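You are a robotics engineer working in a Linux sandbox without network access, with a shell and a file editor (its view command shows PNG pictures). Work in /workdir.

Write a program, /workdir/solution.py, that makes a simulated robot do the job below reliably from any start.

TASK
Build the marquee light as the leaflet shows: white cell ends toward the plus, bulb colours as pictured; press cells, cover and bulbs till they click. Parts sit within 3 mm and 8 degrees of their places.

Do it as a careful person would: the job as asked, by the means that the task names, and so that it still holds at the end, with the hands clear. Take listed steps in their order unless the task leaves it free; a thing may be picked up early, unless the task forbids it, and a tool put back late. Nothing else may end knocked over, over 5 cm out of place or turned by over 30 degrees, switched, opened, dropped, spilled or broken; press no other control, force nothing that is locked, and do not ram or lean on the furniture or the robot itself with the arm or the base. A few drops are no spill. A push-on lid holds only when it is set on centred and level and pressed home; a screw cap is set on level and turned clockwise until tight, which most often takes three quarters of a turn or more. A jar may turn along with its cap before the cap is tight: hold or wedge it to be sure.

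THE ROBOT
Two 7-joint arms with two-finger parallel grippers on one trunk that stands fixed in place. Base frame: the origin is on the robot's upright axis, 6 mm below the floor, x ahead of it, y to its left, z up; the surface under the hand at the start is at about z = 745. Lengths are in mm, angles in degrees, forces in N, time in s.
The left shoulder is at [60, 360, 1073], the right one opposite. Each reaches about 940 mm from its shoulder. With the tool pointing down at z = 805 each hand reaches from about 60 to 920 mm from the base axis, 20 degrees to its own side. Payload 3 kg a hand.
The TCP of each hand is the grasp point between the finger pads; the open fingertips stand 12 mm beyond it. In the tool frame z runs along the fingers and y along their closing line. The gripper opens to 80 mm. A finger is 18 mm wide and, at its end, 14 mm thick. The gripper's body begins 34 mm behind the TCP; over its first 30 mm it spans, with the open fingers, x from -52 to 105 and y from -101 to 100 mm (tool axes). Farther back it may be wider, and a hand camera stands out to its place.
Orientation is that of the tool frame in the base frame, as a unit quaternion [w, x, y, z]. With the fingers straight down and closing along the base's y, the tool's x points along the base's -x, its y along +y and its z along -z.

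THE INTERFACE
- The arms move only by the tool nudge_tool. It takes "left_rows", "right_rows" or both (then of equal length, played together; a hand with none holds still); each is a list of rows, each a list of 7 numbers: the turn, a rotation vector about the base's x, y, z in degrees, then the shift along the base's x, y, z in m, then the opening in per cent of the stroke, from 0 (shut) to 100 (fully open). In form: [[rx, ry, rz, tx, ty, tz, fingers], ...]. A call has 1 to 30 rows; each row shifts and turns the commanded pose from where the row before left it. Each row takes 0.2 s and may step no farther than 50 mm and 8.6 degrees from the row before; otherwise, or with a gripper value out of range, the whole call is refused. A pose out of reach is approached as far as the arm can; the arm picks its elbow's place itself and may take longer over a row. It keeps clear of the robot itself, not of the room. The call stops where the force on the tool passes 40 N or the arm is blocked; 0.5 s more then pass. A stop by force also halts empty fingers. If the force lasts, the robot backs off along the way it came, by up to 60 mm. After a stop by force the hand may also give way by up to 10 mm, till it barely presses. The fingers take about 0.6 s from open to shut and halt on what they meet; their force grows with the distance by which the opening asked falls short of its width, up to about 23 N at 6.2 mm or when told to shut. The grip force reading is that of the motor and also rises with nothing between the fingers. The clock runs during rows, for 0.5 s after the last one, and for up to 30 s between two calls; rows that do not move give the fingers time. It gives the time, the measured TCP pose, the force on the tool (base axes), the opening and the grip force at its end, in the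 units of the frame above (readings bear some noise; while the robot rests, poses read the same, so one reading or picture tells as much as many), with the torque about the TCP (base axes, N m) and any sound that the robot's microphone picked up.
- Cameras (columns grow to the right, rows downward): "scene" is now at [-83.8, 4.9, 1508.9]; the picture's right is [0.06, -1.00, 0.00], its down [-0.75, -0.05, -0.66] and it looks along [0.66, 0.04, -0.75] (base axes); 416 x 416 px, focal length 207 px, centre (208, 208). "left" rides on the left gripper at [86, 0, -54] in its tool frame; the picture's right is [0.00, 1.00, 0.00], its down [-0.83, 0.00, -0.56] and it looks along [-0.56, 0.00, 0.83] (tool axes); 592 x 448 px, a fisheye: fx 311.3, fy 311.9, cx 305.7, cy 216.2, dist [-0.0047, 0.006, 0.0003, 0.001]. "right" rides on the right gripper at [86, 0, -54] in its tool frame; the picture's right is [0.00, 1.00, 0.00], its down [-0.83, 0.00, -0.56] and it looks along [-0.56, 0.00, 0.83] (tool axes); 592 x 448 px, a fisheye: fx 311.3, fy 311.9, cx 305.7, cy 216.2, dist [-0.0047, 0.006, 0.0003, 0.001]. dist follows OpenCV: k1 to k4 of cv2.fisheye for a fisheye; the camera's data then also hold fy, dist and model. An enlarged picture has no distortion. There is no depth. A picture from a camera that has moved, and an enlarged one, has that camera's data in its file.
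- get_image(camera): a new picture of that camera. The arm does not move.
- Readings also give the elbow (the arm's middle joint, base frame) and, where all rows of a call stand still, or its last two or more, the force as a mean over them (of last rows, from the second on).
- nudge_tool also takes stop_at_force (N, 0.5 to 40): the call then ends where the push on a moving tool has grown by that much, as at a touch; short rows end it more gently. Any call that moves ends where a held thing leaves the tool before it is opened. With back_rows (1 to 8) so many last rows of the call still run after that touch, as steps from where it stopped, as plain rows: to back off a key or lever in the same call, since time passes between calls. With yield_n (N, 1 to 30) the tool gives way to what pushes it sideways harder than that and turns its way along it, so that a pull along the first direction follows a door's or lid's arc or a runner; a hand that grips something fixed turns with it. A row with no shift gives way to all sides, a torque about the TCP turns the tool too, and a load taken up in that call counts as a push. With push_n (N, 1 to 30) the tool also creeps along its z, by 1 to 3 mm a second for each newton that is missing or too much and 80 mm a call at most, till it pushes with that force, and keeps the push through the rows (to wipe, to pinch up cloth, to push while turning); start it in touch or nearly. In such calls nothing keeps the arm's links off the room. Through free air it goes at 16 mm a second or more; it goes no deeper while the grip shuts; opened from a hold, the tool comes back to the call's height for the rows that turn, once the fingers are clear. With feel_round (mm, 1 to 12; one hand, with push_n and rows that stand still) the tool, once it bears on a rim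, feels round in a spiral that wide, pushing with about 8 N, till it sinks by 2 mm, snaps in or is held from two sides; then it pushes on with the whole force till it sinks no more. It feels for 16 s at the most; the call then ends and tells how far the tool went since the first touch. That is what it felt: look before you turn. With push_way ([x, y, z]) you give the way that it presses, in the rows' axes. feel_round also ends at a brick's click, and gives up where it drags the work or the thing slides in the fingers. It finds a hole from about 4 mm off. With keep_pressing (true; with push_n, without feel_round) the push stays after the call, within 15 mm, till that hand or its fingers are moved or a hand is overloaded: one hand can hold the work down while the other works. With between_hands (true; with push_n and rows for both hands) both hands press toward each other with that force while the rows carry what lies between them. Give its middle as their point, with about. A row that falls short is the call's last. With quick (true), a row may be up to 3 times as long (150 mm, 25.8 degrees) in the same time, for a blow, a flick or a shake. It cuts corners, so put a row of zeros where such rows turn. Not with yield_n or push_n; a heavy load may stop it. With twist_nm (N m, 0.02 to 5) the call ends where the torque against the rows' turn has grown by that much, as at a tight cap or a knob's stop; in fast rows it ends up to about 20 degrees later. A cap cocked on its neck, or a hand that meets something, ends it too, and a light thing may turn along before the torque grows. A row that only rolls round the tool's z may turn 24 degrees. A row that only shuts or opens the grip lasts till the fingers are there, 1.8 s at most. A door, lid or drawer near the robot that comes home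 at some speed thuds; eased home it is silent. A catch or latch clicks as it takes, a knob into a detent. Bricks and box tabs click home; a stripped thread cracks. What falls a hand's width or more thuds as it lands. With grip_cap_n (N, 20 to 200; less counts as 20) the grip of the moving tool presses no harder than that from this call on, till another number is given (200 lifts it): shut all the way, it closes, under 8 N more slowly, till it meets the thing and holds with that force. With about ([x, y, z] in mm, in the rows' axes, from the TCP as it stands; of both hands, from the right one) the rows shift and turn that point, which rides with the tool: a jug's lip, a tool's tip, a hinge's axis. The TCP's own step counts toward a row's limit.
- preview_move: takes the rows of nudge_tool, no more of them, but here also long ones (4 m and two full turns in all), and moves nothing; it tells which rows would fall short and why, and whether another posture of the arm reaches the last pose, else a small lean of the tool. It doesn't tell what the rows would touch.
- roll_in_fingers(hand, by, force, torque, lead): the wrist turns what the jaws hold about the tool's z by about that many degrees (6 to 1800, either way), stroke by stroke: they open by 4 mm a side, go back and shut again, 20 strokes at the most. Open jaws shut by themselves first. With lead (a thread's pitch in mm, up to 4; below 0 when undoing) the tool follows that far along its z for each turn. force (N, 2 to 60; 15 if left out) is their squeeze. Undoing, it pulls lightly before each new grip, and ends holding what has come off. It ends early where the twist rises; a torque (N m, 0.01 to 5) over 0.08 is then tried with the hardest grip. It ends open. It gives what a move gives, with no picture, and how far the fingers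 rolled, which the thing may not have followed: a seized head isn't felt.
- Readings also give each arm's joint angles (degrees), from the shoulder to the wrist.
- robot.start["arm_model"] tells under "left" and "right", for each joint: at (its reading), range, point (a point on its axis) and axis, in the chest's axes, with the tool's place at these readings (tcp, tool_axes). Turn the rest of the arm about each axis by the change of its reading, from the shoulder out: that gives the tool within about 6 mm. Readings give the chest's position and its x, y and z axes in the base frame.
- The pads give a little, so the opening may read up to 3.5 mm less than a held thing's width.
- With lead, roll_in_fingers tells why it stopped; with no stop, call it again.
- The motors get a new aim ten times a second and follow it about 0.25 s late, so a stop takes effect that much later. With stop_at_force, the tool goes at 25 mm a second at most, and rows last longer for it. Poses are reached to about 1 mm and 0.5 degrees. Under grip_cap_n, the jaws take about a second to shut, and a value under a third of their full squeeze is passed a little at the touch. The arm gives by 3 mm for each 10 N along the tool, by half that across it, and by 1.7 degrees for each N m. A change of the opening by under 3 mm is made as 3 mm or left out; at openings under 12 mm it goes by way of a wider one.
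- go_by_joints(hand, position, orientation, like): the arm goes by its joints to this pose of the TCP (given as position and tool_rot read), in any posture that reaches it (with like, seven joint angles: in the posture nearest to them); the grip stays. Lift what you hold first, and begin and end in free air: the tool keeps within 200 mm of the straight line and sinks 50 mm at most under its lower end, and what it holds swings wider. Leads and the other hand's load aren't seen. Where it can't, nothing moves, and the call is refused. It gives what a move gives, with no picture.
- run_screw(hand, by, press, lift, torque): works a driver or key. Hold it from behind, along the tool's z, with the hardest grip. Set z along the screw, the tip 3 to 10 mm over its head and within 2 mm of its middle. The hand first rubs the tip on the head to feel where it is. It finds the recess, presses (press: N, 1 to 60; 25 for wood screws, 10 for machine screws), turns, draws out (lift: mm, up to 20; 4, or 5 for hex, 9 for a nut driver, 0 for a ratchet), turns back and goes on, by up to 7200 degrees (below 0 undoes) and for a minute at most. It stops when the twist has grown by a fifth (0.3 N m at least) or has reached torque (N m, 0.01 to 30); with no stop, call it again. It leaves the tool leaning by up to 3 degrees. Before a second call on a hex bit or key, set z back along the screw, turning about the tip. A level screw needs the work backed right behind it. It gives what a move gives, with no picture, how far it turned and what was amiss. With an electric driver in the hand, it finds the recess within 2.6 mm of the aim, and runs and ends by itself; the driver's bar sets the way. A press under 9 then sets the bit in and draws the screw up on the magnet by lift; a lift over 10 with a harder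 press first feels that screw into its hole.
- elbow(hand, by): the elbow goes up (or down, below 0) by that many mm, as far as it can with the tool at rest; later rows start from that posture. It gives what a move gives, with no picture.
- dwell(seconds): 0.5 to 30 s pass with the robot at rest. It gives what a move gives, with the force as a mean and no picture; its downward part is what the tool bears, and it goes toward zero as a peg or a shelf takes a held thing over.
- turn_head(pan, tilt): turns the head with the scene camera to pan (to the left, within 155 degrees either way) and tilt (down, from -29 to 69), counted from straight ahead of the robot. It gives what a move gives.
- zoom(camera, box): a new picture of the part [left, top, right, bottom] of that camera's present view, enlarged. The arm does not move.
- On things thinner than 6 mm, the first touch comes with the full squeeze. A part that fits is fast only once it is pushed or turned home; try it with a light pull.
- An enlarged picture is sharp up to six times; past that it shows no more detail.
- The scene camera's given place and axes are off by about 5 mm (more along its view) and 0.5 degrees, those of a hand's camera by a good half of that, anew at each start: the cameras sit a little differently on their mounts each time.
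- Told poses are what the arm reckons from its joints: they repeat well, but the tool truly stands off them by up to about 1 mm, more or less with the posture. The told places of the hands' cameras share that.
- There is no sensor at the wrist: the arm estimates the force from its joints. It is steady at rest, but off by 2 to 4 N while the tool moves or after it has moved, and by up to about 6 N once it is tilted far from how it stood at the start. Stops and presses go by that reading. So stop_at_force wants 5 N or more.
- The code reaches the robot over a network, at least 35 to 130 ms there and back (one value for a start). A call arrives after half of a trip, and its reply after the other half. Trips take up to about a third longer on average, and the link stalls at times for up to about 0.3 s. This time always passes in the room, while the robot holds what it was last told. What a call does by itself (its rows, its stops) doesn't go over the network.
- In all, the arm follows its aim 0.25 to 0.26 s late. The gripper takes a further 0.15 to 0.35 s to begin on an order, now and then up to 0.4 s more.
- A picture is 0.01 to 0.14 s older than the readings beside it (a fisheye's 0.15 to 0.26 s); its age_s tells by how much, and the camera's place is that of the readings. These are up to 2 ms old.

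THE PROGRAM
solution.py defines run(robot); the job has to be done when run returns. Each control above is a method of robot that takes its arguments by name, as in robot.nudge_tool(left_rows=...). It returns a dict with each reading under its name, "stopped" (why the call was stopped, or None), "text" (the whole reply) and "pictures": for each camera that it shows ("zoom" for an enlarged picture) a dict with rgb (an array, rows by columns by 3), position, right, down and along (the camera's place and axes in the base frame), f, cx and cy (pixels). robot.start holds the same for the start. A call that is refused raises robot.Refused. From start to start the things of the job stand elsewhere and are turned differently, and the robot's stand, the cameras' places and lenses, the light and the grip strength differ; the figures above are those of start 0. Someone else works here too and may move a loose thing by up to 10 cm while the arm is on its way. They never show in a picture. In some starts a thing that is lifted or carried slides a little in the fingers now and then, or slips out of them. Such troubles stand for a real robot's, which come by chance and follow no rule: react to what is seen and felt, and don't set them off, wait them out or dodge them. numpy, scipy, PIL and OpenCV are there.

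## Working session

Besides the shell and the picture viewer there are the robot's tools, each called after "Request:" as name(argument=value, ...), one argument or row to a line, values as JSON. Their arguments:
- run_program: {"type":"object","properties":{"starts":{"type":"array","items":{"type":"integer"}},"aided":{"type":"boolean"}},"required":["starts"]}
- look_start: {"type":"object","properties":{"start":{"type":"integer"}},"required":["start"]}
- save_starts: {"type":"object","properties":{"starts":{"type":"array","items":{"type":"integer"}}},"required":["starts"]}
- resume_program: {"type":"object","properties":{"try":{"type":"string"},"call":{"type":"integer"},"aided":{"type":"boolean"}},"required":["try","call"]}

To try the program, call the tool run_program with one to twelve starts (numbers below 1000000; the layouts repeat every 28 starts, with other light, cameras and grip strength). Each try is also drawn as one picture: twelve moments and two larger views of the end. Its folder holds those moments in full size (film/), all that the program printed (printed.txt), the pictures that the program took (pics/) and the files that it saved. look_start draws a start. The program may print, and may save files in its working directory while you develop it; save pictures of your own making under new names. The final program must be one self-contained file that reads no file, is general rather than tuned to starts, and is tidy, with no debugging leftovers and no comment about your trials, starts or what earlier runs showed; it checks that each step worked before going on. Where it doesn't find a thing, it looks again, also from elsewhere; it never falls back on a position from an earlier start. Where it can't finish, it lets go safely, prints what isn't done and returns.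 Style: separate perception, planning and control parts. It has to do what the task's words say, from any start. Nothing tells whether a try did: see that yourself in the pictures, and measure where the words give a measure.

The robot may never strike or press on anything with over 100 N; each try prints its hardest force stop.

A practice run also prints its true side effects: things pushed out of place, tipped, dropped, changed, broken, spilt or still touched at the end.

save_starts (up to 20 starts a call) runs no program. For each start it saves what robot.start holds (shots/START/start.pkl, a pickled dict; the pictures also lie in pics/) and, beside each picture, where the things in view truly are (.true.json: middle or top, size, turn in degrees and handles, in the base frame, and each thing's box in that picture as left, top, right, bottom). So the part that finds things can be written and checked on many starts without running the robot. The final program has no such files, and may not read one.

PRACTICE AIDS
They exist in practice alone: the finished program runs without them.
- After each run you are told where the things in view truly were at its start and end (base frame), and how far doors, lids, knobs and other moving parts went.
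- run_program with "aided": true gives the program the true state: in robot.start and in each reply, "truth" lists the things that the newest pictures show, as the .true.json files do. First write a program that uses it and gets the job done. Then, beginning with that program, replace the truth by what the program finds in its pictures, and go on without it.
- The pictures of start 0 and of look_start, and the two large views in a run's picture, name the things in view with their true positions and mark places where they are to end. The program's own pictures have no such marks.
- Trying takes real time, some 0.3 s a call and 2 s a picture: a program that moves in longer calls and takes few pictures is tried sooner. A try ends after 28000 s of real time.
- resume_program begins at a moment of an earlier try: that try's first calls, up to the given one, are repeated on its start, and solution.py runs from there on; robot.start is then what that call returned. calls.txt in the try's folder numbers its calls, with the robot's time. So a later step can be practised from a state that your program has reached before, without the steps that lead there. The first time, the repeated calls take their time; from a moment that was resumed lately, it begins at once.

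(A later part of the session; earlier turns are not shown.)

```bash
cd /workdir && sed -n 1,520p solution.py
```

```text
"""Builds the marquee light: two cells, their cover, two numerals and twelve bulbs.

The file has five parts: models (geometry of the kit and of the hand), perception,
planning, control and the job itself.  Lengths are in mm, angles in degrees.
A pose is an array [x, y, z, yaw, pitch, roll]; most functions also take stacks of poses.
"""
import re
from contextlib import suppress
from copy import copy
from dataclasses import dataclass, field, replace
from functools import lru_cache
from itertools import product

import cv2
import numpy as np
from scipy import ndimage
from scipy.spatial.transform import Rotation

# ======================================================================================
# Models: geometry
# ======================================================================================

YAW, PITCH, ROLL = 3, 4, 5
UP = np.array([0., 0., 1., 0., 0., 0.])
FINGERS_DOWN = np.diag([-1., 1., -1.])


def wrap(angle):
    return (angle + 180.) % 360. - 180.


def heading(vector):
    return np.degrees(np.arctan2(vector[..., 1], vector[..., 0]))


def direction(angle):
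    return np.stack([np.cos(np.radians(angle)), np.sin(np.radians(angle))], -1)


def length(vector):
    return np.linalg.norm(vector, axis=-1)


def unit(vector):
    return vector / np.maximum(length(vector), 1e-9)[..., None]


def ramp(value, zero, one):
    return np.clip((value - zero) / (one - zero), 0, 1)


def pose_of(x, y, z, yaw=0., pitch=0.):
    return np.array([x, y, z, yaw, pitch, 0.])


def axes(pose):
    """Rotation of a pose: yaw about the upright axis, then roll about x, then pitch (x dips) about y."""
    turns = Rotation.from_euler('ZXY', pose[..., [YAW, ROLL, PITCH]].reshape(-1, 3), degrees=True)
    return turns.as_matrix().reshape(*pose.shape[:-1], 3, 3)


def angles(turn):
    """Yaw, pitch and roll of a rotation matrix."""
    return np.degrees(np.stack([np.arctan2(-turn[..., 0, 1], turn[..., 1, 1]),
                                np.arctan2(-turn[..., 2, 0], turn[..., 2, 2]),
                                np.arcsin(np.clip(turn[..., 2, 1], -1, 1))], -1))


def level(pose):
    return pose * np.array([1., 1., 1., 1., 0., 0.])


def tool_axes(pose):
    """The fingers point down at pitch 0; a positive pitch lifts the camera's side."""
    return axes(pose) @ FINGERS_DOWN


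def to_world(pose, points):
    return points @ np.swapaxes(axes(pose), -1, -2) + pose[..., None, :3]


def to_local(pose, points):
    return (points - pose[:3]) @ axes(pose)


def carried(pose, old, new):
    """Where `pose` ends when it is fixed to a frame that moves from `old` to `new`."""
    turn = axes(new) @ np.swapaxes(axes(old), -1, -2)
    offset = turn @ (pose - old)[..., :3, None]
    return np.concatenate([new[..., :3] + offset[..., 0], angles(turn @ axes(pose))], -1)


def difference(pose, other):
    return np.concatenate([(pose - other)[..., :3], wrap(pose - other)[..., 3:]], -1)


def arc(centre, radius, start=0, end=360, count=25):
    return np.asarray(centre) + radius * direction(np.linspace(start, end, count))


def at_height(points, z):
    return np.column_stack([points, np.broadcast_to(z, len(points))])


# ======================================================================================
# Models: visible edges.  Each gives points and tangents, with its paint to their left.
# ======================================================================================

def resample(loop, spacing):
    """Evenly spaced points and their tangents along a closed polygon."""
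    sides = np.roll(loop, -1, 0) - loop
    ends = np.cumsum(length(sides))
    stations = np.arange(spacing / 2, ends[-1], spacing)
    index = np.searchsorted(ends, stations)
    tangents = unit(sides)[index]
    return (loop + sides)[index] - (ends[index] - stations)[:, None] * tangents, tangents


def faces_eye(points, tangents, eye):
    return ((eye - points) * np.cross(tangents, UP[:3])).sum(1) > 0


class Prism:
    """Silhouette of an upright prism over a counter-clockwise outline."""

    def __init__(self, paint, outline, foot, top, spacing):
        self.paint, self.foot, self.top = paint, foot, top
        self.points, self.tangents = resample(at_height(outline, 0), spacing)

    def edges(self, eye):
        heights = np.where(faces_eye(self.points, self.tangents, eye), self.foot, self.top)
        yield self.paint, at_height(self.points[:, :2], heights), self.tangents


class Rims:
    """Level circles at which a top face ends; a negative radius is a hole."""

    def __init__(self, paint, centres, radius, height, whole=False):
        angles = np.arange(0, 360, 15)
        self.paint, self.whole = paint, whole
        self.points = at_height(np.vstack([c + abs(radius) * direction(angles) for c in centres]), height)
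        self.tangents = at_height(np.tile(np.sign(radius) * direction(angles + 90), (len(centres), 1)), 0)

    def edges(self, eye):
        sharp = self.whole | ~faces_eye(self.points, self.tangents, eye)
        yield self.paint, self.points[sharp], self.tangents[sharp]


class Turned:
    """Silhouette of convex sections round the x axis, each a paint and a list of (x, radius)."""

    def __init__(self, *sections):
        ring = direction(np.arange(0, 360, 7.5))
        self.sections = [(paint, np.array([[x, *(r * d)] for x, r in profile for d in ring]))
                         for paint, profile in sections]

    def edges(self, eye):
        ahead = unit(-eye)
        right = unit(np.cross(ahead, [.1, 1, .2]))
        frame = np.array([right, np.cross(right, ahead), ahead]).T

        def flat(points):
            rays = (points - eye) @ frame
            return (length(eye) * rays[:, :2] / rays[:, 2:]).astype(np.float32)

        hulls = [cloud[cv2.convexHull(flat(cloud), returnPoints=False).ravel()] for _, cloud in self.sections]
        for (paint, _), hull in zip(self.sections, hulls):
            points, tangents = resample(hull, 1.2)
            others = [flat(other) for other in hulls if other is not hull]
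            outside = [all(cv2.pointPolygonTest(other, spot.tolist(), True) < -.3 for other in others)
                       for spot in flat(points)]
            if paint:
                yield paint, points[outside], tangents[outside]


class Band:
    """The visible half of a circle round the x axis, with the paint on its -x side."""

    def __init__(self, paint, x, radius):
        self.paint = paint
        self.normals = np.insert(direction(np.arange(0, 360, 7.5)), 0, 0, 1)
        self.points = radius * self.normals + [x, 0, 0]

    def edges(self, eye):
        front = (unit(eye - self.points) * self.normals).sum(1) > .25
        yield self.paint, self.points[front], np.cross(self.normals[front], [1, 0, 0])


# ======================================================================================
# Models: the kit
# ======================================================================================

def rectangle(half_x, half_y, corner=0., centre=(0, 0)):
    quarters = zip([(1, 1), (-1, 1), (-1, -1), (1, -1)], range(0, 360, 90))
    return np.vstack([arc(centre + np.multiply(sign, [half_x - corner, half_y - corner]), corner,
                          start, start + 90, 5 if corner else 1) for sign, start in quarters])


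def block(centre, half_x, half_y, top, corner=0., bevel=0.):
    """An obstacle that stands up to `top`, with rounded upright corners and top edges."""
    return [*centre, half_x, half_y, top, corner, bevel]


@dataclass(eq=False)
class Kind:
    name: str
    count: int
    patches: list           # (paint, outline, holes) as seen from above
    top: float              # height over the origin at which those patches seem to lie
    edges: list
    blocks: list
    rest: float = 0.        # height of the origin over what the thing lies on
    symmetry: int = 360
    depth: float = 0.       # how far it sinks into its seat
    catch: float = 0.       # height over the seat from which it has to be pressed till it clicks

    def __post_init__(self):
        self.outline = np.vstack([outline for _, outline, _ in self.patches])
        self.blocks = np.array(self.blocks, float)
        self.size = length(np.abs(self.blocks[:, :2]) + self.blocks[:, 2:4]).max()
        self.paint = self.patches[0][0]
        self.middle = at_height([self.patches[0][1].mean(0)], self.top)


@dataclass(eq=False)
class Thing:
    kind: Kind
    pose: np.ndarray
    seat: np.ndarray = None                         # its place in the board's frame, once fitted
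    home: bool = False                              # whether it has clicked there
    failed: list = field(default_factory=list)      # tool poses at which taking it went wrong

    @property
    def standing(self):
        return self.pose[PITCH] > 60


SOCKET_COLOURS = {
    (-72, 86): 'pink', (-72, 43): 'yellow', (-72, -1): 'teal', (-72, -44): 'pink',
    (14, 86): 'pink', (51, 86): 'teal', (88, 86): 'yellow', (15, 34): 'yellow',
    (62.2, 36.9): 'teal', (85, -2.6): 'pink', (59.5, -40.4): 'yellow', (13.2, -33): 'teal'}
SOCKETS = np.array(list(SOCKET_COLOURS))
BOARD_TOP, SOCKET_TOP, CLIP_TOP, CLIP_Y = 16., 30., 27., -90.2
GLOBE_RADIUS, STEM_RADIUS, LYING_PITCH, GLOBE_OVER_HOLE = 11., 4.5, 16., 12.
ONE_MIDDLE, FIVE_MIDDLE = np.array([-72., 21.]), np.array([42., -1.])
ONE_OUTLINE = np.array([(-90, -62), (-54, -62), (-54, 104), (-90, 104), (-112, 85), (-112, 62), (-90, 70)])
FIVE_OUTLINE = np.vstack([
    arc((88, 86), 18, -90, 90), [(-4, 104)], arc((14, 34), 18, 180, 308), arc(FIVE_MIDDLE, 25, 128, -132),
    arc((13.2, -33), 18, 48, 228), arc(FIVE_MIDDLE, 61, -132, 99.4, 40), [(32, 68)]])
RACK_HOLES = 47. * np.array(list(product((-1.5, -.5, .5, 1.5), (-1, 0, 1))))
CRADLE_POSTS = np.array(list(product((-30, -11.7, 11.7, 30), (-18, 18))))
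GLOBE_PROFILE = [(-11.1, 0), (-10.8, 2.8), (-9.5, 6.6), (-7.5, 8.9), (-4, 10.7),
                 (0, 11.1), (3, 10.9), (6, 10), (10, 7.6)]


def numeral(name, outline, sockets, middle):
    outline, holes = outline - middle, sockets - middle
    border, along = resample(outline, 7)
    inset = border + 5 * along[:, ::-1] * [-1, 1]
    return Kind(name, 1, [('gold', outline, [arc(hole, 7) for hole in holes])], 8,
                [Prism('glossy gold', outline, .5, 12, 2.5), Rims('bright', holes, -8.6, 12, whole=True)],
                [block(c, 5.5, 5.5, 12, 5.5) for c in inset] + [block(c, 18, 18, 12, 18) for c in holes],
                depth=SOCKET_TOP - BOARD_TOP)


def numeral_face(kind, place=(0, 0, 0)):
    """The outline of a numeral's top, which shows better on the dark board than its foot does."""
    return Prism('glossy gold', kind.outline + place[:2], place[2] + 12, place[2] + 12, 3)


def bulb(colour):
    neck, stem = [(9, 7.2), (12.2, 7.2)], [(12, STEM_RADIUS), (24, STEM_RADIUS)]
    body = Turned((colour, GLOBE_PROFILE), (colour, neck), (None, stem))
    return Kind(f'{colour} bulb', 4, [(colour, arc((0, 0), 11.3), [])], 0, [body],
                [block((0, 0), 11, 11, 11, 11, 11), block((14, 0), 11, 5.5, 2, 3, 3)],
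                rest=GLOBE_RADIUS, symmetry=1, depth=12, catch=2)


def socket_rims(sockets):
    return [Rims('bright', sockets, 7.9, SOCKET_TOP - .6), Rims('bright', sockets, -5.1, SOCKET_TOP - .4)]


BOARD = Kind('board', 1, [('purple', rectangle(126, 114, 20), [arc(s, 8) for s in SOCKETS])], BOARD_TOP,
             [Prism('purple', rectangle(126, 114, 20), 4, BOARD_TOP - .4, 4), *socket_rims(SOCKETS)],
             [block((0, 0), 126, 114, BOARD_TOP, 20), *(block(s, 8, 8, SOCKET_TOP, 8) for s in SOCKETS),
              *(block((x, CLIP_Y), half, 10.5, CLIP_TOP) for x, half in ((-50, 8), (0, 16), (50, 8)))])
ONE = numeral('numeral one', ONE_OUTLINE, SOCKETS[:4], ONE_MIDDLE)
FIVE = numeral('numeral five', FIVE_OUTLINE, SOCKETS[4:], FIVE_MIDDLE)
COVER = Kind('cover', 1, [('pink', rectangle(61.8, 14.7), [])], 10,
             [Prism('pink', rectangle(61.7, 14.6), .3, 19.2, 2),
              Rims('glossy gold', [(x, 0) for x in range(-40, 41, 20)], 4.2, 19.3, whole=True)],
             [block((0, 0), 61.8, 14.7, 19)], symmetry=180, depth=CLIP_TOP - BOARD_TOP, catch=3)
CELL = Kind('cell', 2, [('teal', rectangle(17, 7, centre=(-8, 0)), []),
                        ('grey', rectangle(6.5, 7, centre=(16.5, 0)), [])], 0,
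            [Turned(('teal', [(-24.7, 6.8), (9, 6.8)]), ('grey', [(9, 7), (23.3, 7)])), Band('teal', 9, 7)],
            [block((0, 0), 25, 7, 7, 4, 4)], rest=7, depth=CLIP_TOP - BOARD_TOP, catch=6)
BULBS = [bulb(colour) for colour in ('pink', 'yellow', 'teal')]
RACK = Kind('rack', 1, [('shade', rectangle(96, 73, 6), [rectangle(95.5, 72.5, 6)]),
                        *(('shade', arc(hole, 5.5), []) for hole in RACK_HOLES)], 14,
            [Rims('bright', RACK_HOLES, -5.5, 14, whole=True)], [block((0, 0), 95, 72, 14, 6)], symmetry=180)
CRADLE = Kind('cradle', 1, [('shade', rectangle(37.5, 37.5), [rectangle(34.5, 34.5)]),
                            *(('shade', rectangle(32, 4.5, centre=(0, y)), []) for y in (-18, 18))], 5, [],
              [block((0, 0), 36, 36, 4), *(block((0, y), 32, 2.5, 7) for y in (-18, 18)),
               *(block(post, 2, 2.5, 14) for post in CRADLE_POSTS)], symmetry=180)
PARTS, HOLDERS = [FIVE, ONE, COVER, CELL, *BULBS], [RACK, CRADLE]

# The leaflet's steps: each kind of part with its seats, as poses in the board's frame.
STEPS = [
    (CELL, [pose_of(x, CLIP_Y, BOARD_TOP + CELL.rest) for x in (-28.9, 28.9)]),
    (COVER, [pose_of(0, CLIP_Y, BOARD_TOP)]),
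    (FIVE, [pose_of(*FIVE_MIDDLE, BOARD_TOP)]),
    (ONE, [pose_of(*ONE_MIDDLE, BOARD_TOP)]),
    *((kind, [pose_of(*socket, SOCKET_TOP + GLOBE_OVER_HOLE, pitch=90)
              for socket, colour in SOCKET_COLOURS.items() if colour == kind.paint]) for kind in BULBS)]


# ======================================================================================
# Models: the hand, in the tool frame
# ======================================================================================

FULL_OPENING, FINGER_HALF_WIDTH, FINGERTIP = 80., 8.7, 12.
CAMERA_PLACE = np.array([86., 0., -54.])
CAMERA_AXES = np.array([(0, 1, 0), (-.827, 0, -.562), (-.562, 0, .827)]).T
# Side view of one finger as (distance outward from its pad, z).
FINGER_PROFILE = np.array([(-1, 12), (13, 12), (16, -7), (37, -28), (44, -45), (14, -45), (16, -26), (-1, -8)])
PAD_EDGES = np.array([[(8.7, 2, 9.3), (8.7, 7, 9.3)], [(8.7, 9.55, 7), (8.7, 9.55, -4)],
                      [(7, 8.35, -5.7), (-7, 8.35, -5.7)], [(-8.65, 7, -5.7), (-8.65, 2, -5.7)]])


@lru_cache(maxsize=None)
def hand_points():
    """Points on the shut hand, and how each moves as it opens."""
    outline = [(0, 12), (4.5, 12), (9, 12), (14, 12), (14, 7), (14.5, 2), (15.5, -3), (16, -7), (22, -14), (30, -21),
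               (37, -28), (0, 5), (0, -3), (-3, 9)]
    fingers = [(x, side * y, z, side / 2) for side in (-1, 1) for y, z in outline
               for x in np.linspace(-FINGER_HALF_WIDTH, FINGER_HALF_WIDTH, 4)]
    slabs = [(102, [(-31, -50), (-20, -37), (0, -37), (20, -37), (31, -50)]),
             (15, [(-40, -48), (-52, -48), (-52, -62), (-52, -76), (-52, -89)]),
             (12, [(70, -56), (83, -51), (95, -48.5), (101, -57), (107.5, -66.5), (100, -80)])]
    body = [(x, y, z, 0) for half, corners in slabs for x, z in corners
            for y in np.linspace(-half, half, 2 + half // 7)]
    flange = [(*spot, z, 0) for radius, z in ((45, -100), (55, -140), (65, -180))
              for spot in arc((0, 0), radius, 0, 330, 12)]
    points = np.array(fingers + body + flange)
    return points[:, :3], np.outer(points[:, 3], [0, 1, 0])


def finger_edges(width):
    """Sharp edges of the open pads as (points, tangents), the lighter side to their left."""
    points, tangents = [], []
    for side, ends in product((-1, 1), PAD_EDGES):
        start, end = (ends + [0, width / 2, 0]) * [1, side, 1]
        points += list(np.linspace(start, end, 10))
        tangents += [side * unit(end - start)] * 10
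    return np.array(points), np.array(tangents)


# ======================================================================================
# Perception: pictures
# ======================================================================================

WOOD_CHROMA = (.18, -.35)


def chroma(rgb, dark=8.):
    """Log ratios of red and of blue to green; they fade out at levels under `dark`."""
    red, green, blue = np.moveaxis(np.log(rgb + np.float32(dark)), -1, 0)
    return red - green, blue - green


def paint_share(rgb, paint):
    """How much each pixel looks like a paint, from 0 to 1; 'bright' is its log brightness."""
    if paint == 'bright':
        return np.log(rgb[..., 1] + 8.)
    if paint == 'shade':
        red = np.ascontiguousarray(rgb[..., 0])
        around = cv2.medianBlur(red, 15)
        return ramp(np.log((around + 8.) / (red + 8.)), .04, .3) * (around > 70)
    a, b = chroma(rgb)
    if paint == 'glossy gold':      # as pale as wood where it mirrors a lamp
        return np.maximum(paint_share(rgb, 'gold'), .4 * ramp(b, -.1, -.25))
    if paint in ('gold', 'yellow'):
        return ramp(b, -.6, -.9) * ramp(chroma(rgb, 40.)[1], -.35, -.6) * ramp(a, .55, .4)
    if paint == 'purple':
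        return ramp(b, -.05, .25) * ramp(b - .5 * a, -.05, .1) * ramp(a, -.1, .1)
    if paint == 'pink':             # a pale lilac where the picture is overexposed
        pale = ramp(rgb[..., 1], 175., 235.)
        return ramp((a + b) * (1 + 1.5 * pale), .05, .35) * np.maximum(ramp(a - b, 0, .12), pale)
    if paint == 'teal':
        return ramp(a, -.05, -.4)
    return ramp(np.hypot(a, b), .28, .17)


class View:
    """One enlarged picture of a hand camera, with where the camera and the hand stood."""

    def __init__(self, picture, tcp, tool, width, mount, gains):
        self.rgb = picture['rgb']
        self.smooth = cv2.GaussianBlur(np.minimum(self.rgb * np.float32(gains), 255), (0, 0), .8)
        self.focal = picture['f']
        self.centre = np.array([picture['cx'], picture['cy']]) - .5
        self.told_eye = np.array(picture['position'])
        self.told_axes = np.array([picture[name] for name in ('right', 'down', 'along')]).T
        self.tcp, self.tool, self.width = tcp, tool, width
        self.correct(mount)
        self.range = np.inf
        self.clear = np.zeros(self.rgb.shape[:2], bool)
        self.clear[4:-4, 4:-4] = True
        self._hide_hand()

    def correct(self, mount):
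        """Applies the camera's mounting error: a shift and a rotation vector in the tool frame."""
        self.eye = self.told_eye + self.tool @ mount[:3]
        self.axes = Rotation.from_rotvec(self.tool @ mount[3:], degrees=True).as_matrix() @ self.told_axes

    def project(self, points):
        rays = (points - self.eye) @ self.axes
        return self.centre + self.focal * rays[..., :2] / np.maximum(rays[..., 2:], 1)

    def scale(self, points):
        """Pixels per mm at these points."""
        return self.focal / np.maximum((points - self.eye) @ self.axes[:, 2], 1)

    def slide(self, point, z):
        """The point at height z that shows where `point` shows."""
        return self.eye + (point - self.eye) * (z - self.eye[2]) / (point[2] - self.eye[2])

    def frames(self, points):
        return np.abs(self.project(points) - len(self.rgb) / 2).max(-1) < len(self.rgb) / 2 - 5

    def sees(self, points):
        u, v = np.moveaxis(np.clip(self.project(points), 0, len(self.rgb) - 1).astype(int), -1, 0)
        return self.clear[v, u] & (length(points - self.eye) < self.range)

    def colours(self, pixels):
        grid = np.float32(pixels).reshape(-1, pixels.shape[-2], 2)
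        found = cv2.remap(self.smooth, grid, None, cv2.INTER_LINEAR, borderMode=cv2.BORDER_REPLICATE)
        return found.reshape(*pixels.shape[:-1], 3)

    def share(self, points, paint):
        return paint_share(self.colours(self.project(points)), paint)

    def hide(self, points):
        """Leaves what lies behind the hull of these points out of all measurements."""
        cv2.fillConvexPoly(self.clear.view(np.uint8), cv2.convexHull(np.int32(self.project(points))), 0)

    def hide_thing(self, kind, pose):
        for x, y, half_x, half_y, top, corner, _ in kind.blocks:
            outline = rectangle(half_x + 1, half_y + 1, corner, (x, y))
            self.hide(to_world(pose, np.vstack([at_height(outline, z) for z in (-kind.rest, top)])))

    def pad_edges(self):
        points, tangents = finger_edges(self.width)
        return self.tcp + points @ self.tool.T, tangents @ self.tool.T

    def _hide_hand(self):
        pieces = [list(product((-20, 21), (-102, 102), (-36, -70)))]
        for side, corners in product((-1, 1), ([0, 1, 2, 7], [2, 3, 6, 7], [3, 4, 5, 6])):
            pieces.append([(x, side * (self.width / 2 + y), z) for y, z in FINGER_PROFILE[corners] for x in (-10, 10)])
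        for piece in pieces:
            self.hide(self.tcp + np.array(piece) @ self.tool.T)


# ======================================================================================
# Perception: measuring a thing by its edges
# ======================================================================================

@dataclass
class Match:
    """Model points with the picture edges that were found for them."""
    view: View
    points: np.ndarray
    pixels: np.ndarray
    normals: np.ndarray
    scale: np.ndarray
    sought: int

    def misses(self, world):
        return ((self.pixels - self.view.project(world)) * self.normals).sum(1) / self.scale


def paint_ends(profiles, paint):
    """How sharply a paint gives way to another colour along each row of samples."""
    def slope(values):
        return 7.5 * ndimage.gaussian_filter1d(values, 3, axis=1, order=1)

    if paint == 'bright':
        return -slope(paint_share(profiles, paint))
    a, b = chroma(profiles, 20.)
    change = length(slope(np.dstack([2 * a, b, .3 * np.log(profiles.sum(2) + 60)])))
    return change * np.roll(paint_share(profiles, paint), 6, axis=1)


def match_edges(view, paint, points, world, tangents, reach, on_hand=False):
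    """Looks across each edge, up to `reach` mm either way, for where the paint ends."""
    visible = view.frames(world) if on_hand else view.sees(world)
    if visible.sum() < 3:
        return None
    points, world, tangents = points[visible], world[visible], tangents[visible]
    pixels, scale = view.project(world), view.scale(world)
    normals = unit(view.project(world + .1 * tangents) - pixels)[:, ::-1] * [-1, 1]
    span = np.maximum(reach * scale, 2.5)[:, None]
    offsets = np.arange(-np.ceil(span.max()) - 6, np.ceil(span.max()) + 6.1, .5)
    profile = view.colours(pixels[:, None] + offsets[:, None] * normals[:, None])
    drop = paint_ends(profile, paint)
    response = np.maximum(drop, 0) * np.exp(-.5 * (offsets / span) ** 2)
    if reach <= 1:
        response = ramp(drop, .05, .3) * length(ndimage.gaussian_filter1d(profile, 1.2, axis=1, order=1))
    best = np.clip((response * (np.abs(offsets) <= span)).argmax(1), 1, len(offsets) - 2)
    rows = np.arange(len(best))
    before, peak, after = (response[rows, best + k] for k in (-1, 0, 1))
    found = (drop[rows, best] > .12) & (peak >= np.maximum(before, after))
    shift = offsets[best] + .25 * (after - before) / np.maximum(2 * peak - before - after, 1e-6)
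    pixels = pixels + shift[:, None] * normals
    return Match(view, points[found], pixels[found], normals[found], scale[found], len(found))


def match_thing(edges, pose, views, reach):
    matches = [match_edges(view, paint, points, to_world(pose, points), tangents @ axes(pose).T, reach)
               for view in views for shape in edges
```

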